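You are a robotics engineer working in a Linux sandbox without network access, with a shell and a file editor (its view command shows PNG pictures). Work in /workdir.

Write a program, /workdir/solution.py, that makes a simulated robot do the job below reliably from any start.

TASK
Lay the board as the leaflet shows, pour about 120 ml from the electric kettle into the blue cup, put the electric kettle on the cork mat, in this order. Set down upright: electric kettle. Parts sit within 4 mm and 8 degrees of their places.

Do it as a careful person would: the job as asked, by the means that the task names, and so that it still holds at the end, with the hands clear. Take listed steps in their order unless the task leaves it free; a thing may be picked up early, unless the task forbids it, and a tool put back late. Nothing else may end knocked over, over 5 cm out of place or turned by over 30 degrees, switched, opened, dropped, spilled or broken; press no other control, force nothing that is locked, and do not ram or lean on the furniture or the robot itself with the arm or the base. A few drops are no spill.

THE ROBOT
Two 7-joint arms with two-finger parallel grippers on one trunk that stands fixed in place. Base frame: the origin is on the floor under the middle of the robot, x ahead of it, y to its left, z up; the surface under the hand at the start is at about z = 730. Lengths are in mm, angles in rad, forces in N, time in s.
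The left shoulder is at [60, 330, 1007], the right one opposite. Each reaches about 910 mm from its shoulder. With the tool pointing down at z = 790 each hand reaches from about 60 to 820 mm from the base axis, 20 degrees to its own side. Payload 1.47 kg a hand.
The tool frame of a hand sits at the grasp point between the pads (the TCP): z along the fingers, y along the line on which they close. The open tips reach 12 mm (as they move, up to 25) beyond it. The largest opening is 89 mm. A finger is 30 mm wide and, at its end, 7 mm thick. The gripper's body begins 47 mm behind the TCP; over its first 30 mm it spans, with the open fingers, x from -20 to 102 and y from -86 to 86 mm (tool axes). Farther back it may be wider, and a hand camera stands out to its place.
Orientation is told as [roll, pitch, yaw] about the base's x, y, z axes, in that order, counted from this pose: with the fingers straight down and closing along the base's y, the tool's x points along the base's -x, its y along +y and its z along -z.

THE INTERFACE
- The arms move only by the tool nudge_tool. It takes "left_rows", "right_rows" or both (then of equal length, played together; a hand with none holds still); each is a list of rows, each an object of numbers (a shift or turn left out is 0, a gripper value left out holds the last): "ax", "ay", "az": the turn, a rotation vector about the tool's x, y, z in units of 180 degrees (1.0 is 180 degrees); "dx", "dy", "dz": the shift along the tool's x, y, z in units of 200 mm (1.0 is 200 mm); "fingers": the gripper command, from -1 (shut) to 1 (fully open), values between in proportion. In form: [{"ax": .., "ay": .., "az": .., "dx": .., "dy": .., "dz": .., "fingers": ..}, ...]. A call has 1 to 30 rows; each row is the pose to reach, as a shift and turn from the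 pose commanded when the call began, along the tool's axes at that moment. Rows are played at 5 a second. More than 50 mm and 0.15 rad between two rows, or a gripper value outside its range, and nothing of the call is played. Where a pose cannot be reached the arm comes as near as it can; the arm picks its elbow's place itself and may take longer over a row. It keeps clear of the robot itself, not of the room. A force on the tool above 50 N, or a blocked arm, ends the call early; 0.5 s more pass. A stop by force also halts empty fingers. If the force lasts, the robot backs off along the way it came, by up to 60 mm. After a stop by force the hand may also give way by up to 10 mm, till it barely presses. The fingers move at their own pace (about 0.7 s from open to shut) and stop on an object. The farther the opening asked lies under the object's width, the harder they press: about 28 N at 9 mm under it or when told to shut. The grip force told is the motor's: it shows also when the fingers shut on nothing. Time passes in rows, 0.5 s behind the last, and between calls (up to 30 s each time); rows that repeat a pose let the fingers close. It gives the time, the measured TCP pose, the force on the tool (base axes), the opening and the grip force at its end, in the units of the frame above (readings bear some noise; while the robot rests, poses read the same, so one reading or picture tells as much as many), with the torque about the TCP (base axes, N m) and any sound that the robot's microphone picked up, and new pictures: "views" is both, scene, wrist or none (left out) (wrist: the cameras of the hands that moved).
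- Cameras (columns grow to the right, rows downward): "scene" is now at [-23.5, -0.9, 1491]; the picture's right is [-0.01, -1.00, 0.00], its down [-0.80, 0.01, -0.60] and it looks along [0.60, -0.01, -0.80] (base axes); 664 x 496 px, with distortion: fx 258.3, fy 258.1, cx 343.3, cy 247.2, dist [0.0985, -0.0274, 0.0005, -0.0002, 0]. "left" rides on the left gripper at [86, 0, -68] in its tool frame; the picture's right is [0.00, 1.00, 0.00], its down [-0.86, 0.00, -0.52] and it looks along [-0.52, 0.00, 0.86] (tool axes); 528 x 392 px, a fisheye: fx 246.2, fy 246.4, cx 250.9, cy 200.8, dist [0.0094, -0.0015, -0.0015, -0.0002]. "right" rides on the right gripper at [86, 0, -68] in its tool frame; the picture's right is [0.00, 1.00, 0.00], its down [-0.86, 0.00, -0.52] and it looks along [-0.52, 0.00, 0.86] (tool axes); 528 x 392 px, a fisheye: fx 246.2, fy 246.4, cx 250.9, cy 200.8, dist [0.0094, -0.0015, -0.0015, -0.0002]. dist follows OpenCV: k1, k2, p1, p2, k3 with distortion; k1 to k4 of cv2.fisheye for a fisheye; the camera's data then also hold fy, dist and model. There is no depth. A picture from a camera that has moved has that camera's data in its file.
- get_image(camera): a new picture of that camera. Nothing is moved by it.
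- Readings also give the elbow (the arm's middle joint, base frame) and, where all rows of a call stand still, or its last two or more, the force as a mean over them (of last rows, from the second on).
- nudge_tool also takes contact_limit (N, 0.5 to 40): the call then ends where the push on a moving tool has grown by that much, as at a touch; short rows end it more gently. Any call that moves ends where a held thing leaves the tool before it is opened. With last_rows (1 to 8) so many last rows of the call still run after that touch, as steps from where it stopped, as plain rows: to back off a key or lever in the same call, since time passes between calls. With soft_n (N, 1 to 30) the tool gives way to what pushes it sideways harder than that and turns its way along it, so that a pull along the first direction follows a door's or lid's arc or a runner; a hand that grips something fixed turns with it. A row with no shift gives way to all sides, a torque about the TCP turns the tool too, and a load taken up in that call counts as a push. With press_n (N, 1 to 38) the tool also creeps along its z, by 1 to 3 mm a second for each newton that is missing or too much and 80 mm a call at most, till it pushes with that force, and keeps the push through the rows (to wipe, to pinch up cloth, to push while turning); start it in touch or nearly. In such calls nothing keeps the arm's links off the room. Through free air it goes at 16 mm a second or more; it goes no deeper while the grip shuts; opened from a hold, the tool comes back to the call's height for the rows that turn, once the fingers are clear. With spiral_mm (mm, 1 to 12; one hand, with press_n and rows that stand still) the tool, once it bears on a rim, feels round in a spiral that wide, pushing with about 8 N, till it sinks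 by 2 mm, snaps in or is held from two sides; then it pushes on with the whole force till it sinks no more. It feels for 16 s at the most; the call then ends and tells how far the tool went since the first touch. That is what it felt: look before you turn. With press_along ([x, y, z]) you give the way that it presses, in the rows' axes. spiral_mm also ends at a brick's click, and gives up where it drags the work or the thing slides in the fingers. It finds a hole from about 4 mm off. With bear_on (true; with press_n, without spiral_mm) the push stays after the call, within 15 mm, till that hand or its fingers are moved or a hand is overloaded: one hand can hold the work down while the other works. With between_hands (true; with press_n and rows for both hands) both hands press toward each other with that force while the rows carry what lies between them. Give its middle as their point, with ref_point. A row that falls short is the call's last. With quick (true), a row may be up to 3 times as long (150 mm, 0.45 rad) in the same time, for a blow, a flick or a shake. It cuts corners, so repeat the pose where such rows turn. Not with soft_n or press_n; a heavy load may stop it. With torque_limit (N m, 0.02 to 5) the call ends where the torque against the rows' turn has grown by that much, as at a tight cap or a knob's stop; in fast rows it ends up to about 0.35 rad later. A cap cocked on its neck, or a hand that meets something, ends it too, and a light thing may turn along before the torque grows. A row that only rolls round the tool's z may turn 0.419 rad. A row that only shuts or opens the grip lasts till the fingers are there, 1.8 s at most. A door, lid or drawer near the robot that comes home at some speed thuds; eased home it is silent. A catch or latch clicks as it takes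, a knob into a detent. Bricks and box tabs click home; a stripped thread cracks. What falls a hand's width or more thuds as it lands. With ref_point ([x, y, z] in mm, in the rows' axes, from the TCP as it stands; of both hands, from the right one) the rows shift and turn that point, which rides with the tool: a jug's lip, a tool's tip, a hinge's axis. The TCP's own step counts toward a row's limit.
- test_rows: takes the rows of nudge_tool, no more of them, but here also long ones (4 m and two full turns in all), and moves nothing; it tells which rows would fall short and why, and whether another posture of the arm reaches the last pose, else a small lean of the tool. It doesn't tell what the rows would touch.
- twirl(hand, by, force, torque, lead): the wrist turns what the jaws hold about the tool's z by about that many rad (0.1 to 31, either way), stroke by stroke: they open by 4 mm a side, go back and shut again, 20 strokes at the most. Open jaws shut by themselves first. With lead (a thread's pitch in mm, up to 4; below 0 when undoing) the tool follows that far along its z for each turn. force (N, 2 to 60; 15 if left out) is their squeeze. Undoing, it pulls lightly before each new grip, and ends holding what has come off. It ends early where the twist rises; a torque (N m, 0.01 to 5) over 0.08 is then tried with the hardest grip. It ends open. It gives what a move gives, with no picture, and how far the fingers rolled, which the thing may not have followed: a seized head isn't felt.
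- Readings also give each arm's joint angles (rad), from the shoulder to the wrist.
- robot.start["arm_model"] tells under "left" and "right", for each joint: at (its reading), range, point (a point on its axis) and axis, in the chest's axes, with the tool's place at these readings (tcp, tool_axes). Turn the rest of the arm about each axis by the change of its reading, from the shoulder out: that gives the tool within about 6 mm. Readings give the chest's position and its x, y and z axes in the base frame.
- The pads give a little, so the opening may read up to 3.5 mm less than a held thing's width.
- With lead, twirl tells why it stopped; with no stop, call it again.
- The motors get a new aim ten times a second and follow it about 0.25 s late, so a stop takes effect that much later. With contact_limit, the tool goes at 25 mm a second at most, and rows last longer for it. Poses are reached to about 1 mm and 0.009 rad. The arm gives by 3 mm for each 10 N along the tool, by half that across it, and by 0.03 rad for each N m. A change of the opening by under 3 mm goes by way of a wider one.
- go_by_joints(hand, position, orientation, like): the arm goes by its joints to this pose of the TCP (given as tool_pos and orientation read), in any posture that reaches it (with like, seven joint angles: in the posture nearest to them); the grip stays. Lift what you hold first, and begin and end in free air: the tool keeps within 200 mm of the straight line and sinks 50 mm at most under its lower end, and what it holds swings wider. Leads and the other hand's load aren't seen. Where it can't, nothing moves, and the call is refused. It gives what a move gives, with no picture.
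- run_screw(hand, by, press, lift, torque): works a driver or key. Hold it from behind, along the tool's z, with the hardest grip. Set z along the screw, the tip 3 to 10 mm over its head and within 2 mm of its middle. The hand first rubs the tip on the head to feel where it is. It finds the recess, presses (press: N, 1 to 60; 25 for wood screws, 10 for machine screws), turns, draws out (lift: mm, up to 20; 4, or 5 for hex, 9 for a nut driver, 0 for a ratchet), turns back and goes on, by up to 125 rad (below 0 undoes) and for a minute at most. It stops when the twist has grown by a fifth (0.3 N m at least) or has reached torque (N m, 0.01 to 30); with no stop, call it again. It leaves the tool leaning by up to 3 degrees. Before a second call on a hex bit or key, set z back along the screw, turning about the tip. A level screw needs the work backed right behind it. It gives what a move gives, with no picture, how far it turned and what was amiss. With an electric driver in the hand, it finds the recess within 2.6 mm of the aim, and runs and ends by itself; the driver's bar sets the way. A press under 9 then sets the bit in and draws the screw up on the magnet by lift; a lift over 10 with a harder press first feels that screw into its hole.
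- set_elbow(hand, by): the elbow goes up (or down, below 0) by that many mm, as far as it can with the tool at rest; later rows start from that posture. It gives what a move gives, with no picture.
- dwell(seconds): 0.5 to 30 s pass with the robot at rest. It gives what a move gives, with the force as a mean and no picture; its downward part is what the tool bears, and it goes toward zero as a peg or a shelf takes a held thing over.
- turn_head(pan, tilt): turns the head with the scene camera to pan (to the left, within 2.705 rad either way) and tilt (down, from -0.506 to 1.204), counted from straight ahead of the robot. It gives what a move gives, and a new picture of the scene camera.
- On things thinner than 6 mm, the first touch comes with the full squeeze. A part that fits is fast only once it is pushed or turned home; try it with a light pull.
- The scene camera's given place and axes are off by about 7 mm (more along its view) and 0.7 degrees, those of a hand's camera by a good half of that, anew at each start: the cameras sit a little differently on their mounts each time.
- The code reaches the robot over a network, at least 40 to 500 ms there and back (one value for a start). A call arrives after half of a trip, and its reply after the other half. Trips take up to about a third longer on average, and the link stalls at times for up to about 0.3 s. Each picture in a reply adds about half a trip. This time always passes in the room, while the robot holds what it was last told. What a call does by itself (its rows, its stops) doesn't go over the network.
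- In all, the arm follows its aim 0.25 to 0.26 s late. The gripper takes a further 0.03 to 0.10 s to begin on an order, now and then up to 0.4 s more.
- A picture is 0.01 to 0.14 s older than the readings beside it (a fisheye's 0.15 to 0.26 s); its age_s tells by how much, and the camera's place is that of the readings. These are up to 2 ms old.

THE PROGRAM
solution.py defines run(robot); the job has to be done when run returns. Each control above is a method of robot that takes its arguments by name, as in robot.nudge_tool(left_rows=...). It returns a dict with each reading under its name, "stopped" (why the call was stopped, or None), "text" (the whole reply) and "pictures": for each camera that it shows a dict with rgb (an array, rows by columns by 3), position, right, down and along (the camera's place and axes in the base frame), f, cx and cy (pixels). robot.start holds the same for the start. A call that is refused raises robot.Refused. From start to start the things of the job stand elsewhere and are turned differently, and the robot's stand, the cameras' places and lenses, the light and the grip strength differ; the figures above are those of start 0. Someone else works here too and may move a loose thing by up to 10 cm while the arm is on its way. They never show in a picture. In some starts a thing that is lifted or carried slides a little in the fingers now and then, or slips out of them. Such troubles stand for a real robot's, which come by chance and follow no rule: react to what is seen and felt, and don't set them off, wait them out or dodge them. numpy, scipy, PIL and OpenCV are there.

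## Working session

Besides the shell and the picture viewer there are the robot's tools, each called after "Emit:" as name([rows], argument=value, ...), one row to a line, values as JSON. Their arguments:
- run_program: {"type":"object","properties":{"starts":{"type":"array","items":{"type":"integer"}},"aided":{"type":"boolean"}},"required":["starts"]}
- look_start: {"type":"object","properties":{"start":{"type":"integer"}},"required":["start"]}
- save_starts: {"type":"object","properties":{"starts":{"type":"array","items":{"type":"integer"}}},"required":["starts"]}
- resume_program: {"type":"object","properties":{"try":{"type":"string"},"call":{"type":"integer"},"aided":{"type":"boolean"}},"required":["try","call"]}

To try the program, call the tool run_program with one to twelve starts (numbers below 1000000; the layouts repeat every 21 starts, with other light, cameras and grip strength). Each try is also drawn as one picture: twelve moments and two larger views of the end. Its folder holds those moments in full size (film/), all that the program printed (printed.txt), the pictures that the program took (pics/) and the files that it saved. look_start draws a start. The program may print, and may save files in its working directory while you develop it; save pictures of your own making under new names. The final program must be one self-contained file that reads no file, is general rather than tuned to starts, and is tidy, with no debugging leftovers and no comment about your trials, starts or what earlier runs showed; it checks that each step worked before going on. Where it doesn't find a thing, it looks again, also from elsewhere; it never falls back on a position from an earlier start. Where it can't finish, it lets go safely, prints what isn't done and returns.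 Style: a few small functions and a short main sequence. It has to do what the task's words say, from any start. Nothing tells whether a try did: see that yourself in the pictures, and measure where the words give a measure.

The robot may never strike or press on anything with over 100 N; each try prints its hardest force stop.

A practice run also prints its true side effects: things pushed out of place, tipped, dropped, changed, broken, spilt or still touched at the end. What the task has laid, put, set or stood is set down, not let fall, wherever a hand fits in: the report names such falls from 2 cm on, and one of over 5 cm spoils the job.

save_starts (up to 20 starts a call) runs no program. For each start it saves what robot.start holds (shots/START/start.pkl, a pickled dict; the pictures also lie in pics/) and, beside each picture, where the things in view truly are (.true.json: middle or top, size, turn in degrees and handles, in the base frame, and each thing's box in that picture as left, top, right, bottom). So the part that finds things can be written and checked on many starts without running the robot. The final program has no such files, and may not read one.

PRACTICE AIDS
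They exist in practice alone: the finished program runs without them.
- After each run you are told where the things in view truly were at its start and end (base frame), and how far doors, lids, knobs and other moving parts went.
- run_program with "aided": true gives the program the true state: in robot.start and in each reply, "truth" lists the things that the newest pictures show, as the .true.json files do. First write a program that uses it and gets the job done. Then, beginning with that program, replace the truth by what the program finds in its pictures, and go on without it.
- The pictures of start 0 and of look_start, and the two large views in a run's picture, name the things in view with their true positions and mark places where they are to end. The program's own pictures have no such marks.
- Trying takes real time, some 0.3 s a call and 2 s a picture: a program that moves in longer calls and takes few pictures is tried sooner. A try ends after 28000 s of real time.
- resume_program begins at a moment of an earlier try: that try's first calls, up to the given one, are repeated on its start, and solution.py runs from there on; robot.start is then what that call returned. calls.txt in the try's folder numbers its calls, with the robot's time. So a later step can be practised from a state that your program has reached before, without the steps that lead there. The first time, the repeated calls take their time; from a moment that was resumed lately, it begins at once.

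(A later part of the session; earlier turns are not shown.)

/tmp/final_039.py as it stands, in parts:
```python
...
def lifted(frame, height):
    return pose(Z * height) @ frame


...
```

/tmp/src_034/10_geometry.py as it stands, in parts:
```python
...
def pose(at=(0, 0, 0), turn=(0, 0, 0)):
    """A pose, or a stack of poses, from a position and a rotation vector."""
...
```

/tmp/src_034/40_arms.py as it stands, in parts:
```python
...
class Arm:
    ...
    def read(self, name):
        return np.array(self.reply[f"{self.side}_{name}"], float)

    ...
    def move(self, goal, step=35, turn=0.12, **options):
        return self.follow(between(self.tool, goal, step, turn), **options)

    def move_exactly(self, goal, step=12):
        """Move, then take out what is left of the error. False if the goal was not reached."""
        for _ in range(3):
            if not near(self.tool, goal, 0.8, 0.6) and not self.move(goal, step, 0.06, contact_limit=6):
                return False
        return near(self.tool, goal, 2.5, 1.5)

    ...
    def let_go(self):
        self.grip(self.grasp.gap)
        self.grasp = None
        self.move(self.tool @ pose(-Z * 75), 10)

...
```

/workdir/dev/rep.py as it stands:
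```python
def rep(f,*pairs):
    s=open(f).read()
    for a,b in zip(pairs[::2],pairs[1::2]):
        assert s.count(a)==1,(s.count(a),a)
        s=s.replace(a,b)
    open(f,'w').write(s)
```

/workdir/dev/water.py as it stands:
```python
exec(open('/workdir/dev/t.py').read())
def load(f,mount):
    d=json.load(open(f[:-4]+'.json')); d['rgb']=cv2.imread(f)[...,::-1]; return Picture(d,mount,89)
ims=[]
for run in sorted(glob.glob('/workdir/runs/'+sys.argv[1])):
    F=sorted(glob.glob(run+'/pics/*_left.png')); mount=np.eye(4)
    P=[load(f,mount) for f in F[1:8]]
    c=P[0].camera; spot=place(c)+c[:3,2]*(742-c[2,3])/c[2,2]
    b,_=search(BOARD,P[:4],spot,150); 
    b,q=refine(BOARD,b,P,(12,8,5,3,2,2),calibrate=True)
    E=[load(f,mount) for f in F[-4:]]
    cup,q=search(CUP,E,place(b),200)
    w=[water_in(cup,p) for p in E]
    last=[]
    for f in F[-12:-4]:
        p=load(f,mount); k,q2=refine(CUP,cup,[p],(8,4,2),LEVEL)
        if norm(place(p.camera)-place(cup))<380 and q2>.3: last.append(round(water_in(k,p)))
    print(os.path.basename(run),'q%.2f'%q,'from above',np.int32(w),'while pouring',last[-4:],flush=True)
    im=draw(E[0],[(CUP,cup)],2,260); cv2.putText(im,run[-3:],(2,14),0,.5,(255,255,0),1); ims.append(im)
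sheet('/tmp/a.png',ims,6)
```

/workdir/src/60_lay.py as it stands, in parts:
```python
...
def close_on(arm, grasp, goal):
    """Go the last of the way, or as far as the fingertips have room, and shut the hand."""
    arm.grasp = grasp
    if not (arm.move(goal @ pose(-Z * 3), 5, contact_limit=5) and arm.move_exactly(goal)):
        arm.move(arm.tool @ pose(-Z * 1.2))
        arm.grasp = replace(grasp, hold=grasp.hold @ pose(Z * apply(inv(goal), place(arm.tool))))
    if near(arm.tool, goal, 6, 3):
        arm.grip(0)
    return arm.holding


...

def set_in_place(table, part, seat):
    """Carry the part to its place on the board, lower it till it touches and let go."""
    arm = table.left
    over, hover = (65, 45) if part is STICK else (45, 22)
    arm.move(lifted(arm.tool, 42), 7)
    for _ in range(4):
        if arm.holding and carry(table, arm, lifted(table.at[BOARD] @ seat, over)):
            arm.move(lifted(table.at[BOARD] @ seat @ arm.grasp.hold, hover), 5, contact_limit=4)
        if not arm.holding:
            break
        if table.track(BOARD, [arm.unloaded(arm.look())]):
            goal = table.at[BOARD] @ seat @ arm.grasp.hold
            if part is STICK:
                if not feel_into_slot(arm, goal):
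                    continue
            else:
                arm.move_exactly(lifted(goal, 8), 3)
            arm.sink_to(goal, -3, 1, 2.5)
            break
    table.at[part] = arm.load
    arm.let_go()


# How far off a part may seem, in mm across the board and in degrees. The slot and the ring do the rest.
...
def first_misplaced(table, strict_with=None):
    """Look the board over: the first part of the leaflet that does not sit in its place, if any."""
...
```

```bash
cd /workdir && cat > /tmp/e.py <<'E'
exec(open('dev/rep.py').read())
rep('src/60_lay.py',
'arm.move(goal @ pose(-Z * 3), 5, contact_limit=5) and arm.move_exactly(goal))','arm.move(goal @ pose(-Z * 3), 3, contact_limit=5) and arm.move_exactly(goal, 3))',
'lower it till it touches and let go."""','lower it till it touches and let go. False if it was lost."""',
'''    table.at[part] = arm.load
    arm.let_go()

''','''    table.at[part], kept = arm.load, arm.holding
    arm.let_go()
    return kept

''',
'''            set_in_place(table, part, seat)
            part = first_misplaced(table, strict_with=part if attempt < 14 else None)
''','''            set_down = set_in_place(table, part, seat)
            misplaced = first_misplaced(table, strict_with=part if attempt < 14 else None)
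            part = misplaced if set_down else part
''')
E
python3 /tmp/e.py; grep -n 'move_exactly' src/*.py
```

```text
src/40_arms.py:164:    def move_exactly(self, goal, step=12):
src/60_lay.py:6:    if not (arm.move(goal @ pose(-Z * 3), 3, contact_limit=5) and arm.move_exactly(goal, 3)):
src/60_lay.py:162:        arm.move_exactly(lifted(aim, rim + 2.5), 3)
src/60_lay.py:185:                arm.move_exactly(lifted(goal, 8), 3)
```

```bash
cd /workdir && cat > /tmp/e.py <<'E'
exec(open('dev/rep.py').read())
rep('src/60_lay.py','move_exactly(goal, 3)','move_exactly(goal)','rim + 2.5), 3)','rim + 2.5))','lifted(goal, 8), 3)','lifted(goal, 8))')
rep('src/40_arms.py','def move_exactly(self, goal, step=12):','def move_exactly(self, goal):','"""Move, then take out','"""Move slowly, then take out','self.move(goal, step, 0.06, contact_limit=6)','self.move(goal, 3, 0.06, contact_limit=6)')
E
python3 /tmp/e.py; ./build.sh final && awk 'length>120 {print FILENAME": "FNR": "length}' solution.py; diff /tmp/final_039.py solution.py; cp solution.py /tmp/final_046.py
```

```text
1398 solution.py
632,633c632,633
<     def move_exactly(self, goal, step=12):
<         """Move, then take out what is left of the error. False if the goal was not reached."""
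---
>     def move_exactly(self, goal):
>         """Move slowly, then take out what is left of the error. False if the goal was not reached."""
635c635
<             if not near(self.tool, goal, 0.8, 0.6) and not self.move(goal, step, 0.06, contact_limit=6):
---
>             if not near(self.tool, goal, 0.8, 0.6) and not self.move(goal, 3, 0.06, contact_limit=6):
868c868
<     if not (arm.move(goal @ pose(-Z * 3), 5, contact_limit=5) and arm.move_exactly(goal)):
---
>     if not (arm.move(goal @ pose(-Z * 3), 3, contact_limit=5) and arm.move_exactly(goal)):
1023c1023
<         arm.move_exactly(lifted(aim, rim + 2.5), 3)
---
>         arm.move_exactly(lifted(aim, rim + 2.5))
1031c1031
<     """Carry the part to its place on the board, lower it till it touches and let go."""
---
>     """Carry the part to its place on the board, lower it till it touches and let go. False if it was lost."""
1046c1046
<                 arm.move_exactly(lifted(goal, 8), 3)
---
>                 arm.move_exactly(lifted(goal, 8))
1049c1049
<     table.at[part] = arm.load
---
>     table.at[part], kept = arm.load, arm.holding
1050a1051
>     return kept
1087,1088c1088,1090
<             set_in_place(table, part, seat)
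<             part = first_misplaced(table, strict_with=part if attempt < 14 else None)
---
>             set_down = set_in_place(table, part, seat)
>             misplaced = first_misplaced(table, strict_with=part if attempt < 14 else None)
>             part = misplaced if set_down else part
```

Emit:
run_program(starts=[221,222,223,224,225,226,227,228,229,230])

```text
start 221: the program ran to its end; ended at 552 s after 282 calls; force stops 0; side effects: none; picture: runs/046_start221/film.png
truly, at the start (base frame, mm): serving board middle [380.0, -33.0, 750.0], turned -101.0 degrees; drink stick middle [356.0, 256.0, 790.0], turned -97.0 degrees; long teaspoon middle [395.0, 165.0, 757.0], turned -7.0 degrees; blue cup middle [492.0, 328.0, 774.0], turned 137.0 degrees; electric kettle middle [628.0, -527.0, 831.0], turned -89.0 degrees; cork mat middle [359.0, -389.0, 734.0], turned 135.0 degrees; cup middle [614.0, -167.0, 767.0], turned -86.0 degrees; saucer middle [613.0, -150.0, 741.0], turned -90.0 degrees; crockery board middle [406.0, 249.0, 748.0], turned -97.0 degrees; silver sachet middle [587.0, -2.0, 733.0]
truly, at the end (base frame, mm): serving board middle [380.0, -32.0, 750.0], turned -101.0 degrees; drink stick middle [448.0, -10.0, 794.0], turned -101.0 degrees; long teaspoon middle [367.0, -101.0, 749.0], turned -11.0 degrees; blue cup middle [359.0, -8.0, 778.0], turned -102.0 degrees; electric kettle middle [383.0, -414.0, 839.0], turned -44.0 degrees; cork mat middle [358.0, -388.0, 734.0], turned 135.0 degrees; kettle switch middle [424.0, -454.0, 937.0], turned to 0.0 degrees (shut 0.0, open 14.0); kettle lid middle [358.0, -390.0, 932.0], turned to -0.0 degrees (shut 0.0, open 82.0)
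truly, parts that move: kettle lid turns from 0 (shut) to 82 (open) degrees: -0 at the start, -0 to -0 on the way, -0 at the end; kettle switch turns from 0 (shut) to 14 (open) degrees: -0 at the start, -0 to -0 on the way, 0 at the end

start 222: the program ran to its end; ended at 573 s after 301 calls; force stops 0; side effects: none; picture: runs/046_start222/film.png
truly, at the start (base frame, mm): serving board middle [448.0, 51.0, 750.0], turned -176.0 degrees; drink stick middle [319.0, 335.0, 790.0], turned -86.0 degrees; long teaspoon middle [374.0, 253.0, 757.0], turned 4.0 degrees; blue cup middle [421.0, 421.0, 774.0], turned 79.0 degrees; electric kettle middle [697.0, -329.0, 831.0], turned 73.0 degrees; cork mat middle [420.0, -311.0, 734.0], turned -79.0 degrees; crockery board middle [369.0, 338.0, 748.0], turned -86.0 degrees
truly, at the end (base frame, mm): serving board middle [449.0, 51.0, 750.0], turned -176.0 degrees; drink stick middle [488.0, -8.0, 794.0], turned -176.0 degrees; long teaspoon middle [380.0, 44.0, 749.0], turned -87.0 degrees; blue cup middle [467.0, 76.0, 778.0], turned -176.0 degrees; electric kettle middle [443.0, -340.0, 839.0], turned -43.0 degrees; cork mat middle [420.0, -311.0, 734.0], turned -79.0 degrees; kettle switch middle [484.0, -379.0, 937.0], turned to 0.0 degrees (shut 0.0, open 14.0); kettle lid middle [417.0, -316.0, 932.0], turned to -0.0 degrees (shut 0.0, open 82.0); crockery board middle [369.0, 338.0, 748.0], turned -86.0 degrees
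truly, parts that move: kettle lid turns from 0 (shut) to 82 (open) degrees: -0 at the start, -0 to -0 on the way, -0 at the end; kettle switch turns from 0 (shut) to 14 (open) degrees: -0 at the start, -0 to -0 on the way, 0 at the end

start 223: the program ran to its end; ended at 592 s after 322 calls; force stops 0; side effects: none; picture: runs/046_start223/film.png
truly, at the start (base frame, mm): serving board middle [367.0, 74.0, 750.0], turned 146.0 degrees; drink stick middle [330.0, 371.0, 790.0], turned -94.0 degrees; long teaspoon middle [374.0, 283.0, 757.0], turned -4.0 degrees; blue cup middle [484.0, 438.0, 774.0], turned -22.0 degrees; electric kettle middle [746.0, -236.0, 831.0], turned -96.0 degrees; cork mat middle [424.0, -289.0, 734.0], turned -11.0 degrees; cup middle [614.0, -17.0, 767.0], turned -86.0 degrees; saucer middle [613.0, 0.0, 741.0], turned -90.0 degrees; kettle lid middle [750.0, -201.0, 924.0], turned to -0.0 degrees (shut 0.0, open 82.0); silver sachet middle [587.0, 148.0, 733.0]; crockery board middle [380.0, 368.0, 748.0], turned -94.0 degrees; kettle switch middle [741.0, -292.0, 929.0], turned to 0.0 degrees (shut 0.0, open 14.0)
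truly, at the end (base frame, mm): serving board middle [368.0, 74.0, 750.0], turned 146.0 degrees; drink stick middle [363.0, 3.0, 794.0], turned 146.0 degrees; long teaspoon middle [310.0, 113.0, 749.0], turned -124.0 degrees; blue cup middle [398.0, 84.0, 778.0], turned 145.0 degrees; electric kettle middle [448.0, -320.0, 839.0], turned -40.0 degrees; cork mat middle [423.0, -289.0, 734.0], turned -10.0 degrees; kettle switch middle [492.0, -357.0, 937.0], turned to 0.0 degrees (shut 0.0, open 14.0); kettle lid middle [422.0, -297.0, 932.0], turned to -0.0 degrees (shut 0.0, open 82.0); crockery board middle [380.0, 368.0, 748.0], turned -94.0 degrees
truly, parts that move: kettle lid turns from 0 (shut) to 82 (open) degrees: -0 at the start, -0 to -0 on the way, -0 at the end; kettle switch turns from 0 (shut) to 14 (open) degrees: 0 at the start, 0 to 0 on the way, 0 at the end

start 224: the program ran to its end; ended at 586 s after 323 calls; force stops 0; side effects: none; picture: runs/046_start224/film.png
truly, at the start (base frame, mm): serving board middle [435.0, -82.0, 750.0], turned 69.0 degrees; drink stick middle [405.0, 222.0, 790.0], turned -90.0 degrees; long teaspoon middle [455.0, 137.0, 757.0], turned 0.0 degrees; blue cup middle [534.0, 287.0, 774.0], turned -59.0 degrees; electric kettle middle [796.0, -433.0, 831.0], turned -39.0 degrees; cork mat middle [470.0, -364.0, 734.0], turned -164.0 degrees; crockery board middle [455.0, 222.0, 748.0], turned -90.0 degrees; cup middle [664.0, -167.0, 767.0], turned -86.0 degrees
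truly, at the end (base frame, mm): serving board middle [435.0, -82.0, 750.0], turned 69.0 degrees; drink stick middle [364.0, -92.0, 794.0], turned 69.0 degrees; long teaspoon middle [462.0, -17.0, 749.0], turned 158.0 degrees; blue cup middle [451.0, -108.0, 778.0], turned 68.0 degrees; electric kettle middle [498.0, -386.0, 839.0], turned -44.0 degrees; cork mat middle [470.0, -363.0, 734.0], turned -164.0 degrees; kettle lid middle [473.0, -362.0, 932.0], turned to -0.0 degrees (shut 0.0, open 82.0); kettle switch middle [538.0, -426.0, 937.0], turned to 0.0 degrees (shut 0.0, open 14.0)
truly, parts that move: kettle lid turns from 0 (shut) to 82 (open) degrees: -0 at the start, -0 to -0 on the way, -0 at the end; kettle switch turns from 0 (shut) to 14 (open) degrees: -0 at the start, -0 to -0 on the way, 0 at the end

start 225: the program ran to its end; ended at 494 s after 278 calls; force stops 0; side effects: none; picture: runs/046_start225/film.png
truly, at the start (base frame, mm): serving board middle [350.0, 26.0, 750.0], turned -24.0 degrees; drink stick middle [268.0, 299.0, 790.0], turned -86.0 degrees; long teaspoon middle [325.0, 219.0, 757.0], turned 4.0 degrees; blue cup middle [459.0, 376.0, 764.0], turned -13.0 degrees; electric kettle middle [727.0, -433.0, 831.0], turned -88.0 degrees; cork mat middle [409.0, -296.0, 734.0], turned -18.0 degrees; crockery board middle [318.0, 303.0, 748.0], turned -86.0 degrees; serving leaflet middle [737.0, 210.0, 863.0], turned -83.0 degrees; silver sachet middle [587.0, 48.0, 733.0]
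truly, at the end (base frame, mm): serving board middle [351.0, 26.0, 750.0], turned -24.0 degrees; drink stick middle [345.0, 96.0, 794.0], turned -24.0 degrees; long teaspoon middle [414.0, -4.0, 749.0], turned 66.0 degrees; blue cup middle [322.0, 10.0, 778.0], turned -26.0 degrees; electric kettle middle [438.0, -321.0, 839.0], turned -46.0 degrees; cork mat middle [409.0, -296.0, 734.0], turned -18.0 degrees; kettle switch middle [477.0, -362.0, 937.0], turned to 0.0 degrees (shut 0.0, open 14.0); kettle lid middle [414.0, -295.0, 932.0], turned to -0.0 degrees (shut 0.0, open 82.0)
truly, parts that move: kettle lid turns from 0 (shut) to 82 (open) degrees: -0 at the start, -0 to -0 on the way, -0 at the end; kettle switch turns from 0 (shut) to 14 (open) degrees: -0 at the start, -0 to -0 on the way, 0 at the end

start 226: the program ran to its end; ended at 668 s after 324 calls; force stops 0; side effects: none; picture: runs/046_start226/film.png
truly, at the start (base frame, mm): serving board middle [395.0, 59.0, 750.0], turned -23.0 degrees; drink stick middle [287.0, 322.0, 790.0], turned -94.0 degrees; long teaspoon middle [331.0, 234.0, 757.0], turned -4.0 degrees; blue cup middle [383.0, 413.0, 774.0], turned -33.0 degrees; electric kettle middle [761.0, -254.0, 831.0], turned 76.0 degrees; cork mat middle [478.0, -235.0, 734.0], turned 91.0 degrees; crockery board middle [336.0, 319.0, 748.0], turned -94.0 degrees; serving leaflet middle [725.0, 326.0, 864.0], turned -87.0 degrees
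truly, at the end (base frame, mm): serving board middle [395.0, 59.0, 750.0], turned -23.0 degrees; drink stick middle [389.0, 129.0, 794.0], turned -23.0 degrees; long teaspoon middle [459.0, 30.0, 749.0], turned 66.0 degrees; blue cup middle [367.0, 44.0, 778.0], turned -24.0 degrees; electric kettle middle [504.0, -260.0, 839.0], turned -46.0 degrees; cork mat middle [477.0, -235.0, 734.0], turned 91.0 degrees; kettle switch middle [543.0, -301.0, 937.0], turned to 0.0 degrees (shut 0.0, open 14.0); kettle lid middle [479.0, -235.0, 932.0], turned to -0.0 degrees (shut 0.0, open 82.0); crockery board middle [336.0, 319.0, 748.0], turned -94.0 degrees
truly, parts that move: kettle switch turns from 0 (shut) to 14 (open) degrees: -0 at the start, -0 to -0 on the way, 0 at the end; kettle lid turns from 0 (shut) to 82 (open) degrees: -0 at the start, -0 to -0 on the way, -0 at the end

start 227: the program ran to its end; ended at 569 s after 304 calls; force stops 0; side effects: none; picture: runs/046_start227/film.png
truly, at the start (base frame, mm): serving board middle [399.0, -24.0, 750.0], turned 30.0 degrees; drink stick middle [368.0, 290.0, 790.0], turned -86.0 degrees; long teaspoon middle [424.0, 209.0, 757.0], turned 4.0 degrees; blue cup middle [427.0, 422.0, 773.0], turned -35.0 degrees; electric kettle middle [793.0, -455.0, 831.0], turned 13.0 degrees; cork mat middle [510.0, -318.0, 734.0], turned 23.0 degrees; crockery board middle [418.0, 294.0, 748.0], turned -86.0 degrees; serving leaflet middle [772.0, 214.0, 863.0], turned -80.0 degrees; silver sachet middle [637.0, 48.0, 733.0]
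truly, at the end (base frame, mm): serving board middle [399.0, -24.0, 750.0], turned 30.0 degrees; drink stick middle [338.0, 12.0, 794.0], turned 29.0 degrees; long teaspoon middle [460.0, 11.0, 749.0], turned 119.0 degrees; blue cup middle [395.0, -56.0, 778.0], turned 30.0 degrees; electric kettle middle [535.0, -341.0, 839.0], turned -44.0 degrees; cork mat middle [510.0, -318.0, 734.0], turned 23.0 degrees; kettle lid middle [510.0, -316.0, 932.0], turned to -0.0 degrees (shut 0.0, open 82.0); kettle switch middle [576.0, -380.0, 937.0], turned to 0.0 degrees (shut 0.0, open 14.0)
truly, parts that move: kettle lid turns from 0 (shut) to 82 (open) degrees: -0 at the start, -0 to -0 on the way, -0 at the end; kettle switch turns from 0 (shut) to 14 (open) degrees: -0 at the start, -0 to -0 on the way, 0 at the end

start 228: the program ran to its end; ended at 616 s after 326 calls; force stops 0; side effects: none; picture: runs/046_start228/film.png
truly, at the start (base frame, mm): serving board middle [416.0, 68.0, 750.0], turned -170.0 degrees; drink stick middle [382.0, 381.0, 790.0], turned -115.0 degrees; long teaspoon middle [390.0, 282.0, 757.0], turned -25.0 degrees; blue cup middle [544.0, 348.0, 772.0], turned -156.0 degrees; electric kettle middle [807.0, -301.0, 831.0], turned 42.0 degrees; cork mat middle [497.0, -259.0, 734.0], turned 101.0 degrees; crockery board middle [427.0, 359.0, 748.0], turned -115.0 degrees; cup middle [664.0, -67.0, 767.0], turned -86.0 degrees; saucer middle [663.0, -50.0, 741.0], turned -90.0 degrees
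truly, at the end (base frame, mm): serving board middle [416.0, 68.0, 750.0], turned -170.0 degrees; drink stick middle [461.0, 13.0, 794.0], turned -170.0 degrees; long teaspoon middle [348.0, 56.0, 749.0], turned -81.0 degrees; blue cup middle [432.0, 95.0, 778.0], turned -171.0 degrees; electric kettle middle [530.0, -278.0, 839.0], turned -45.0 degrees; cork mat middle [497.0, -259.0, 734.0], turned 101.0 degrees; kettle switch middle [570.0, -318.0, 937.0], turned to 0.0 degrees (shut 0.0, open 14.0); kettle lid middle [505.0, -253.0, 932.0], turned to -0.0 degrees (shut 0.0, open 82.0); crockery board middle [427.0, 359.0, 748.0], turned -115.0 degrees
truly, parts that move: kettle lid turns from 0 (shut) to 82 (open) degrees: -0 at the start, -0 to -0 on the way, -0 at the end; kettle switch turns from 0 (shut) to 14 (open) degrees: -0 at the start, -0 to -0 on the way, 0 at the end

start 229: the program ran to its end; ended at 652 s after 386 calls; force stops 0; side effects: none; picture: runs/046_start229/film.png
truly, at the start (base frame, mm): serving board middle [365.0, -17.0, 750.0], turned -72.0 degrees; drink stick middle [281.0, 303.0, 790.0], turned -99.0 degrees; long teaspoon middle [317.0, 211.0, 757.0], turned -9.0 degrees; blue cup middle [508.0, 331.0, 758.0], turned 73.0 degrees; electric kettle middle [713.0, -418.0, 831.0], turned 108.0 degrees; cork mat middle [393.0, -299.0, 734.0], turned -175.0 degrees; crockery board middle [330.0, 295.0, 748.0], turned -99.0 degrees
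truly, at the end (base frame, mm): serving board middle [365.0, -17.0, 750.0], turned -72.0 degrees; drink stick middle [412.0, 36.0, 794.0], turned -72.0 degrees; long teaspoon middle [387.0, -83.0, 749.0], turned 18.0 degrees; blue cup middle [335.0, -7.0, 778.0], turned -71.0 degrees; electric kettle middle [420.0, -325.0, 839.0], turned -44.0 degrees; cork mat middle [392.0, -299.0, 734.0], turned -175.0 degrees; kettle switch middle [461.0, -364.0, 937.0], turned to 0.0 degrees (shut 0.0, open 14.0); kettle lid middle [395.0, -300.0, 932.0], turned to -0.0 degrees (shut 0.0, open 82.0)
truly, parts that move: kettle switch turns from 0 (shut) to 14 (open) degrees: -0 at the start, -0 to -0 on the way, 0 at the end; kettle lid turns from 0 (shut) to 82 (open) degrees: -0 at the start, -0 to -0 on the way, -0 at the end

start 230: the program ran to its end; ended at 578 s after 318 calls; force stops 0; side effects: none; picture: runs/046_start230/film.png
truly, at the start (base frame, mm): serving board middle [475.0, 102.0, 750.0], turned 16.0 degrees; drink stick middle [469.0, 383.0, 790.0], turned -82.0 degrees; long teaspoon middle [531.0, 306.0, 757.0], turned 8.0 degrees; blue cup middle [519.0, 476.0, 774.0], turned 7.0 degrees; electric kettle middle [714.0, -260.0, 831.0], turned 70.0 degrees; cork mat middle [446.0, -206.0, 734.0], turned 18.0 degrees
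truly, at the end (base frame, mm): serving board middle [475.0, 102.0, 750.0], turned 16.0 degrees; drink stick middle [423.0, 152.0, 794.0], turned 16.0 degrees; long teaspoon middle [541.0, 121.0, 749.0], turned 106.0 degrees; blue cup middle [461.0, 72.0, 778.0], turned 16.0 degrees; electric kettle middle [474.0, -229.0, 839.0], turned -45.0 degrees; cork mat middle [446.0, -206.0, 734.0], turned 18.0 degrees; kettle switch middle [513.0, -269.0, 937.0], turned to 0.0 degrees (shut 0.0, open 14.0); kettle lid middle [449.0, -204.0, 932.0], turned to -0.0 degrees (shut 0.0, open 82.0)
truly, parts that move: kettle switch turns from 0 (shut) to 14 (open) degrees: -0 at the start, -0 to -0 on the way, 0 at the end; kettle lid turns from 0 (shut) to 82 (open) degrees: -0 at the start, -0 to -0 on the way, -0 at the end
```

```bash
cd /workdir; cat runs/046_*/printed.txt | head; cat > dev/score.py <<'E'
import numpy as np,sys
for l in sys.stdin:
    n,*v=map(float,l.split()); b,s,t,c=np.reshape(v[:12],(4,3)); a=np.radians(b[2]); R=np.array([[np.cos(a),np.sin(a)],[-np.sin(a),np.cos(a)]])
    print(int(n),*['%s %.1fmm %+.0fdeg;'%(k,np.linalg.norm(R@(p[:2]-b[:2])-q),(p[2]-b[2]-y+180)%360-180) for k,p,q,y in (('stick',s,(-35,62),0),('spoon',t,(70,0),90),('cup',c,(-20,-25),0))],'kettle %.0fmm'%np.hypot(v[12]-v[14],v[13]-v[15]))
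E
python3 dev/score.py <<'E'
221 380 -32 -101 448 -10 -101 367 -101 -11 359 -8 -102 358 -388 358 -390
222 449 51 -176 488 -8 -176 380 44 -87 467 76 -176 420 -311 417 -316
223 368 74 146 363 3 146 310 113 -124 398 84 145 423 -289 422 -297
224 435 -82 69 364 -92 69 462 -17 158 451 -108 68 470 -363 473 -362
225 351 26 -24 345 96 -24 414 -4 66 322 10 -26 409 -296 414 -295
226 395 59 -23 389 129 -23 459 30 66 367 44 -24 477 -235 479 -235
227 399 -24 30 338 12 29 460 11 119 395 -56 30 510 -318 510 -316
228 416 68 -170 461 13 -170 348 56 -81 432 95 -171 497 -259 505 -253
229 365 -17 -72 412 36 -72 387 -83 18 335 -7 -71 392 -299 395 -300
230 475 102 16 423 152 16 541 121 106 461 72 16 446 -206 449 -204
E
python3 dev/water.py '046_*'
```

```text
221 stick 0.7mm +0deg; spoon 0.5mm +0deg; cup 0.5mm -1deg; kettle 2mm
222 stick 0.5mm +0deg; spoon 2.3mm -1deg; cup 1.4mm +0deg; kettle 6mm
223 stick 0.7mm +0deg; spoon 0.1mm +0deg; cup 0.7mm -1deg; kettle 8mm
224 stick 0.7mm +0deg; spoon 1.9mm -1deg; cup 1.6mm -1deg; kettle 3mm
225 stick 1.2mm +0deg; spoon 1.8mm +0deg; cup 1.4mm -2deg; kettle 5mm
226 stick 2.1mm +0deg; spoon 1.7mm -1deg; cup 0.3mm -1deg; kettle 2mm
227 stick 0.4mm -1deg; spoon 0.4mm -1deg; cup 0.9mm +0deg; kettle 2mm
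228 stick 0.2mm +0deg; spoon 0.9mm -1deg; cup 1.3mm -1deg; kettle 10mm
229 stick 1.3mm +0deg; spoon 0.7mm +0deg; cup 1.3mm +1deg; kettle 3mm
230 stick 1.3mm +0deg; spoon 1.3mm +0deg; cup 1.7mm +0deg; kettle 4mm
046_start221 q0.89 from above [126 124 121 121] while pouring [103, 105, 112, 114]
046_start222 q0.90 from above [117 115 119 117] while pouring [98, 103, 112, 111]
046_start223 q0.91 from above [110 173 108 107] while pouring [106, 105, 110, 112]
046_start224 q0.89 from above [115 115 108 111] while pouring [109, 111, 112, 0]
046_start225 q0.84 from above [128 113 112 113] while pouring [105, 110, 116, 117]
046_start226 q0.87 from above [127 121 118 119] while pouring [106, 110, 118, 120]
046_start227 q0.88 from above [114 113 113 115] while pouring [104, 107, 113, 117]
046_start228 q0.83 from above [112 118 114 119] while pouring [97, 98, 107, 119]
046_start229 q0.88 from above [123 119 117 116] while pouring [100, 103, 111, 120]
046_start230 q0.85 from above [117 116 113 113] while pouring [103, 111, 114, 0]
```

View /tmp/a.png

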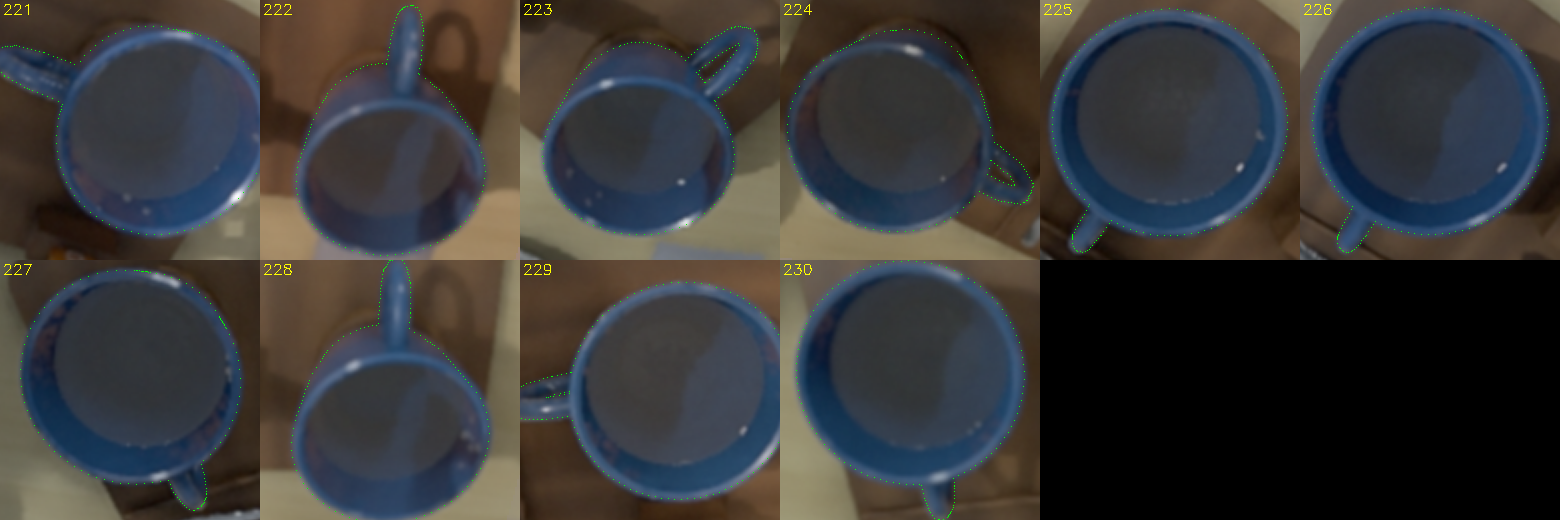

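Emit:
run_program(starts=[231,232,233,234,235,236,237,238,239,240,241])

```text
start 231: the program ran to its end; ended at 652 s after 299 calls; force stops 0; side effects: none; picture: runs/047_start231/film.png
truly, at the start (base frame, mm): serving board middle [466.0, -33.0, 750.0], turned 116.0 degrees; drink stick middle [402.0, 264.0, 790.0], turned -101.0 degrees; long teaspoon middle [434.0, 171.0, 757.0], turned -11.0 degrees; blue cup middle [560.0, 329.0, 774.0], turned 48.0 degrees; electric kettle middle [729.0, -495.0, 831.0], turned -6.0 degrees; cork mat middle [467.0, -287.0, 734.0], turned 84.0 degrees; crockery board middle [451.0, 254.0, 748.0], turned -101.0 degrees
truly, at the end (base frame, mm): serving board middle [466.0, -33.0, 750.0], turned 117.0 degrees; drink stick middle [426.0, -92.0, 794.0], turned 117.0 degrees; long teaspoon middle [436.0, 28.0, 749.0], turned -154.0 degrees; blue cup middle [497.0, -39.0, 778.0], turned 116.0 degrees; electric kettle middle [492.0, -313.0, 839.0], turned -43.0 degrees; cork mat middle [467.0, -286.0, 734.0], turned 83.0 degrees; kettle lid middle [466.0, -289.0, 932.0], turned to -0.0 degrees (shut 0.0, open 82.0); kettle switch middle [533.0, -352.0, 937.0], turned to 0.0 degrees (shut 0.0, open 14.0)
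truly, parts that move: kettle lid turns from 0 (shut) to 82 (open) degrees: -0 at the start, -0 to -0 on the way, -0 at the end; kettle switch turns from 0 (shut) to 14 (open) degrees: -0 at the start, -0 to -0 on the way, 0 at the end

start 232: the program ran to its end; ended at 468 s after 285 calls; force stops 0; side effects: none; picture: runs/047_start232/film.png
truly, at the start (base frame, mm): serving board middle [448.0, 48.0, 750.0], turned -88.0 degrees; drink stick middle [343.0, 316.0, 790.0], turned -90.0 degrees; long teaspoon middle [394.0, 231.0, 757.0], turned 0.0 degrees; blue cup middle [547.0, 304.0, 766.0], turned -91.0 degrees; electric kettle middle [672.0, -479.0, 831.0], turned -119.0 degrees; cork mat middle [379.0, -207.0, 734.0], turned 73.0 degrees; cup middle [664.0, -117.0, 767.0], turned -86.0 degrees; crockery board middle [393.0, 316.0, 748.0], turned -90.0 degrees
truly, at the end (base frame, mm): serving board middle [448.0, 48.0, 750.0], turned -88.0 degrees; drink stick middle [509.0, 86.0, 794.0], turned -88.0 degrees; long teaspoon middle [451.0, -23.0, 749.0], turned 2.0 degrees; blue cup middle [422.0, 66.0, 778.0], turned -88.0 degrees; electric kettle middle [406.0, -236.0, 839.0], turned -43.0 degrees; cork mat middle [379.0, -207.0, 734.0], turned 73.0 degrees; kettle switch middle [447.0, -275.0, 937.0], turned to 0.0 degrees (shut 0.0, open 14.0); kettle lid middle [380.0, -212.0, 932.0], turned to -0.0 degrees (shut 0.0, open 82.0)
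truly, parts that move: kettle switch turns from 0 (shut) to 14 (open) degrees: -0 at the start, -0 to -0 on the way, 0 at the end; kettle lid turns from 0 (shut) to 82 (open) degrees: -0 at the start, -0 to -0 on the way, -0 at the end

start 233: the program ran to its end; ended at 477 s after 280 calls; force stops 0; side effects: none; picture: runs/047_start233/film.png
truly, at the start (base frame, mm): serving board middle [354.0, -79.0, 750.0], turned 144.0 degrees; drink stick middle [337.0, 193.0, 790.0], turned -83.0 degrees; long teaspoon middle [398.0, 114.0, 757.0], turned 7.0 degrees; blue cup middle [476.0, 299.0, 774.0], turned -124.0 degrees; electric kettle middle [684.0, -465.0, 831.0], turned -50.0 degrees; cork mat middle [349.0, -404.0, 734.0], turned 67.0 degrees; crockery board middle [387.0, 199.0, 748.0], turned -83.0 degrees; cup middle [614.0, -167.0, 767.0], turned -86.0 degrees
truly, at the end (base frame, mm): serving board middle [354.0, -79.0, 750.0], turned 144.0 degrees; drink stick middle [347.0, -149.0, 794.0], turned 144.0 degrees; long teaspoon middle [298.0, -38.0, 749.0], turned -126.0 degrees; blue cup middle [385.0, -71.0, 778.0], turned 144.0 degrees; electric kettle middle [382.0, -423.0, 839.0], turned -45.0 degrees; cork mat middle [349.0, -403.0, 734.0], turned 67.0 degrees; kettle switch middle [422.0, -464.0, 937.0], turned to 0.0 degrees (shut 0.0, open 14.0); kettle lid middle [358.0, -398.0, 932.0], turned to -0.0 degrees (shut 0.0, open 82.0)
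truly, parts that move: kettle lid turns from 0 (shut) to 82 (open) degrees: -0 at the start, -0 to -0 on the way, -0 at the end; kettle switch turns from 0 (shut) to 14 (open) degrees: -0 at the start, -0 to -0 on the way, 0 at the end

start 234: the program ran to its end; ended at 637 s after 316 calls; force stops 0; side effects: none; picture: runs/047_start234/film.png
truly, at the start (base frame, mm): serving board middle [490.0, 10.0, 750.0], turned 99.0 degrees; drink stick middle [379.0, 293.0, 790.0], turned -77.0 degrees; long teaspoon middle [446.0, 221.0, 757.0], turned 13.0 degrees; blue cup middle [604.0, 304.0, 766.0], turned 57.0 degrees; electric kettle middle [791.0, -350.0, 831.0], turned 105.0 degrees; cork mat middle [452.0, -306.0, 734.0], turned 151.0 degrees
truly, at the end (base frame, mm): serving board middle [490.0, 10.0, 750.0], turned 99.0 degrees; drink stick middle [433.0, -34.0, 794.0], turned 99.0 degrees; long teaspoon middle [478.0, 79.0, 749.0], turned -172.0 degrees; blue cup middle [516.0, -4.0, 778.0], turned 99.0 degrees; electric kettle middle [480.0, -324.0, 839.0], turned -46.0 degrees; cork mat middle [452.0, -305.0, 734.0], turned 151.0 degrees; kettle switch middle [520.0, -364.0, 937.0], turned to 0.0 degrees (shut 0.0, open 14.0); kettle lid middle [456.0, -299.0, 932.0], turned to -0.0 degrees (shut 0.0, open 82.0)
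truly, parts that move: kettle switch turns from 0 (shut) to 14 (open) degrees: -0 at the start, -0 to -0 on the way, 0 at the end; kettle lid turns from 0 (shut) to 82 (open) degrees: -0 at the start, -0 to -0 on the way, -0 at the end

start 235: the program ran to its end; ended at 576 s after 299 calls; force stops 0; side effects: none; picture: runs/047_start235/film.png
truly, at the start (base frame, mm): serving board middle [393.0, -37.0, 750.0], turned -174.0 degrees; drink stick middle [375.0, 202.0, 790.0], turned -91.0 degrees; long teaspoon middle [424.0, 117.0, 757.0], turned -1.0 degrees; blue cup middle [504.0, 302.0, 774.0], turned 150.0 degrees; electric kettle middle [706.0, -466.0, 831.0], turned -4.0 degrees; cork mat middle [420.0, -324.0, 734.0], turned -52.0 degrees; crockery board middle [425.0, 202.0, 748.0], turned -91.0 degrees
truly, at the end (base frame, mm): serving board middle [393.0, -38.0, 750.0], turned -175.0 degrees; drink stick middle [433.0, -97.0, 794.0], turned -175.0 degrees; long teaspoon middle [323.0, -45.0, 749.0], turned -85.0 degrees; blue cup middle [410.0, -12.0, 778.0], turned -175.0 degrees; electric kettle middle [449.0, -346.0, 839.0], turned -46.0 degrees; cork mat middle [420.0, -324.0, 734.0], turned -52.0 degrees; kettle switch middle [488.0, -386.0, 937.0], turned to 0.0 degrees (shut 0.0, open 14.0); kettle lid middle [425.0, -320.0, 932.0], turned to -0.0 degrees (shut 0.0, open 82.0)
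truly, parts that move: kettle lid turns from 0 (shut) to 82 (open) degrees: -0 at the start, -0 to -0 on the way, -0 at the end; kettle switch turns from 0 (shut) to 14 (open) degrees: -0 at the start, -0 to -0 on the way, 0 at the end

start 236: the program ran to its end; ended at 570 s after 275 calls; force stops 0; side effects: none; picture: runs/047_start236/film.png
truly, at the start (base frame, mm): serving board middle [399.0, -81.0, 750.0], turned 167.0 degrees; drink stick middle [279.0, 231.0, 790.0], turned -74.0 degrees; long teaspoon middle [351.0, 163.0, 757.0], turned 16.0 degrees; blue cup middle [359.0, 324.0, 774.0], turned 148.0 degrees; electric kettle middle [769.0, -395.0, 831.0], turned -101.0 degrees; cork mat middle [461.0, -377.0, 734.0], turned 22.0 degrees; crockery board middle [327.0, 245.0, 748.0], turned -74.0 degrees; cup middle [614.0, -167.0, 767.0], turned -86.0 degrees; serving leaflet middle [728.0, 168.0, 863.0], turned -73.0 degrees; saucer middle [613.0, -150.0, 741.0], turned -90.0 degrees; silver sachet middle [587.0, -2.0, 733.0]
truly, at the end (base frame, mm): serving board middle [399.0, -81.0, 750.0], turned 167.0 degrees; drink stick middle [420.0, -149.0, 794.0], turned 167.0 degrees; long teaspoon middle [331.0, -64.0, 749.0], turned -104.0 degrees; blue cup middle [425.0, -60.0, 778.0], turned 168.0 degrees; electric kettle middle [486.0, -406.0, 839.0], turned -44.0 degrees; cork mat middle [460.0, -376.0, 734.0], turned 22.0 degrees; kettle lid middle [461.0, -381.0, 932.0], turned to -0.0 degrees (shut 0.0, open 82.0); kettle switch middle [527.0, -445.0, 937.0], turned to 0.0 degrees (shut 0.0, open 14.0)
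truly, parts that move: kettle lid turns from 0 (shut) to 82 (open) degrees: -0 at the start, -0 to -0 on the way, -0 at the end; kettle switch turns from 0 (shut) to 14 (open) degrees: 0 at the start, 0 to 0 on the way, 0 at the end

start 237: the program ran to its end; ended at 960 s after 559 calls; force stops 0; side effects: none; picture: runs/047_start237/film.png
truly, at the start (base frame, mm): serving board middle [411.0, 57.0, 750.0], turned -177.0 degrees; drink stick middle [327.0, 371.0, 790.0], turned -90.0 degrees; long teaspoon middle [378.0, 286.0, 757.0], turned 0.0 degrees; blue cup middle [485.0, 459.0, 772.0], turned -93.0 degrees; electric kettle middle [765.0, -399.0, 831.0], turned 70.0 degrees; cork mat middle [457.0, -323.0, 734.0], turned 53.0 degrees; crockery board middle [377.0, 371.0, 748.0], turned -90.0 degrees
truly, at the end (base frame, mm): serving board middle [413.0, 56.0, 750.0], turned -176.0 degrees; drink stick middle [452.0, -3.0, 794.0], turned 5.0 degrees; long teaspoon middle [342.0, 51.0, 749.0], turned -85.0 degrees; blue cup middle [430.0, 83.0, 778.0], turned -176.0 degrees; electric kettle middle [482.0, -345.0, 839.0], turned -47.0 degrees; cork mat middle [457.0, -323.0, 734.0], turned 53.0 degrees; kettle lid middle [458.0, -320.0, 932.0], turned to -0.0 degrees (shut 0.0, open 82.0); kettle switch middle [520.0, -387.0, 937.0], turned to 0.0 degrees (shut 0.0, open 14.0); crockery board middle [372.0, 384.0, 748.0], turned -88.0 degrees
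truly, parts that move: kettle switch turns from 0 (shut) to 14 (open) degrees: -0 at the start, -0 to -0 on the way, 0 at the end; kettle lid turns from 0 (shut) to 82 (open) degrees: -0 at the start, -0 to -0 on the way, -0 at the end

start 238: the program ran to its end; ended at 632 s after 313 calls; force stops 0; side effects: none; picture: runs/047_start238/film.png
truly, at the start (base frame, mm): serving board middle [395.0, 11.0, 750.0], turned 122.0 degrees; drink stick middle [311.0, 285.0, 790.0], turned -85.0 degrees; long teaspoon middle [369.0, 206.0, 757.0], turned 5.0 degrees; blue cup middle [314.0, 394.0, 774.0], turned 20.0 degrees; electric kettle middle [601.0, -349.0, 831.0], turned -85.0 degrees; cork mat middle [312.0, -258.0, 734.0], turned -17.0 degrees; crockery board middle [361.0, 290.0, 748.0], turned -85.0 degrees
truly, at the end (base frame, mm): serving board middle [395.0, 12.0, 750.0], turned 122.0 degrees; drink stick middle [362.0, -51.0, 794.0], turned 122.0 degrees; long teaspoon middle [358.0, 70.0, 749.0], turned -149.0 degrees; blue cup middle [428.0, 7.0, 778.0], turned 125.0 degrees; electric kettle middle [337.0, -284.0, 839.0], turned -45.0 degrees; cork mat middle [312.0, -257.0, 734.0], turned -17.0 degrees; kettle switch middle [377.0, -324.0, 937.0], turned to 0.0 degrees (shut 0.0, open 14.0); kettle lid middle [312.0, -259.0, 932.0], turned to -0.0 degrees (shut 0.0, open 82.0)
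truly, parts that move: kettle switch turns from 0 (shut) to 14 (open) degrees: -0 at the start, -0 to -0 on the way, 0 at the end; kettle lid turns from 0 (shut) to 82 (open) degrees: -0 at the start, -0 to -0 on the way, -0 at the end

start 239: the program ran to its end; ended at 647 s after 326 calls; force stops 0; side effects: none; picture: runs/047_start239/film.png
truly, at the start (base frame, mm): serving board middle [407.0, 96.0, 750.0], turned -167.0 degrees; drink stick middle [351.0, 359.0, 790.0], turned -90.0 degrees; long teaspoon middle [401.0, 274.0, 757.0], turned 0.0 degrees; blue cup middle [551.0, 412.0, 766.0], turned 75.0 degrees; electric kettle middle [726.0, -322.0, 831.0], turned 71.0 degrees; cork mat middle [445.0, -201.0, 734.0], turned -59.0 degrees; crockery board middle [401.0, 359.0, 748.0], turned -90.0 degrees
truly, at the end (base frame, mm): serving board middle [407.0, 96.0, 750.0], turned -167.0 degrees; drink stick middle [455.0, 44.0, 794.0], turned -167.0 degrees; long teaspoon middle [339.0, 78.0, 749.0], turned -76.0 degrees; blue cup middle [422.0, 123.0, 778.0], turned -167.0 degrees; electric kettle middle [474.0, -226.0, 839.0], turned -46.0 degrees; cork mat middle [445.0, -201.0, 734.0], turned -59.0 degrees; kettle switch middle [513.0, -267.0, 937.0], turned to 0.0 degrees (shut 0.0, open 14.0); kettle lid middle [450.0, -200.0, 932.0], turned to -0.0 degrees (shut 0.0, open 82.0); crockery board middle [401.0, 358.0, 748.0], turned -90.0 degrees
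truly, parts that move: kettle switch turns from 0 (shut) to 14 (open) degrees: -0 at the start, -0 to -0 on the way, 0 at the end; kettle lid turns from 0 (shut) to 82 (open) degrees: -0 at the start, -0 to -0 on the way, -0 at the end

start 240: the program ran to its end; ended at 613 s after 304 calls; force stops 0; side effects: none; picture: runs/047_start240/film.png
truly, at the start (base frame, mm): serving board middle [367.0, -1.0, 750.0], turned -156.0 degrees; drink stick middle [281.0, 301.0, 790.0], turned -92.0 degrees; long teaspoon middle [327.0, 214.0, 757.0], turned -2.0 degrees; blue cup middle [383.0, 408.0, 774.0], turned -157.0 degrees; electric kettle middle [658.0, -373.0, 831.0], turned 29.0 degrees; cork mat middle [370.0, -283.0, 734.0], turned -61.0 degrees; crockery board middle [331.0, 299.0, 748.0], turned -92.0 degrees
truly, at the end (base frame, mm): serving board middle [368.0, -1.0, 750.0], turned -156.0 degrees; drink stick middle [425.0, -44.0, 794.0], turned -156.0 degrees; long teaspoon middle [304.0, -29.0, 749.0], turned -66.0 degrees; blue cup middle [377.0, 30.0, 778.0], turned -157.0 degrees; electric kettle middle [396.0, -307.0, 839.0], turned -44.0 degrees; cork mat middle [370.0, -283.0, 734.0], turned -62.0 degrees; kettle switch middle [437.0, -347.0, 937.0], turned to 0.0 degrees (shut 0.0, open 14.0); kettle lid middle [371.0, -283.0, 932.0], turned to -0.0 degrees (shut 0.0, open 82.0)
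truly, parts that move: kettle lid turns from 0 (shut) to 82 (open) degrees: -0 at the start, -0 to -0 on the way, -0 at the end; kettle switch turns from 0 (shut) to 14 (open) degrees: -0 at the start, -0 to -0 on the way, 0 at the end

start 241: the program ran to its end; ended at 566 s after 272 calls; force stops 0; side effects: none; picture: runs/047_start241/film.png
truly, at the start (base frame, mm): serving board middle [450.0, -29.0, 750.0], turned -89.0 degrees; drink stick middle [378.0, 267.0, 790.0], turned -93.0 degrees; long teaspoon middle [422.0, 179.0, 757.0], turned -3.0 degrees; blue cup middle [533.0, 274.0, 773.0], turned -155.0 degrees; electric kettle middle [693.0, -431.0, 831.0], turned -87.0 degrees; cork mat middle [387.0, -272.0, 734.0], turned -157.0 degrees; crockery board middle [428.0, 264.0, 748.0], turned -93.0 degrees
truly, at the end (base frame, mm): serving board middle [450.0, -29.0, 750.0], turned -89.0 degrees; drink stick middle [511.0, 7.0, 794.0], turned -89.0 degrees; long teaspoon middle [454.0, -99.0, 749.0], turned 1.0 degrees; blue cup middle [425.0, -9.0, 778.0], turned -88.0 degrees; electric kettle middle [415.0, -297.0, 839.0], turned -46.0 degrees; cork mat middle [387.0, -272.0, 734.0], turned -157.0 degrees; kettle switch middle [454.0, -338.0, 937.0], turned to 0.0 degrees (shut 0.0, open 14.0); kettle lid middle [391.0, -271.0, 932.0], turned to -0.0 degrees (shut 0.0, open 82.0)
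truly, parts that move: kettle switch turns from 0 (shut) to 14 (open) degrees: -0 at the start, -0 to -0 on the way, 0 at the end; kettle lid turns from 0 (shut) to 82 (open) degrees: -0 at the start, -0 to -0 on the way, -0 at the end
```

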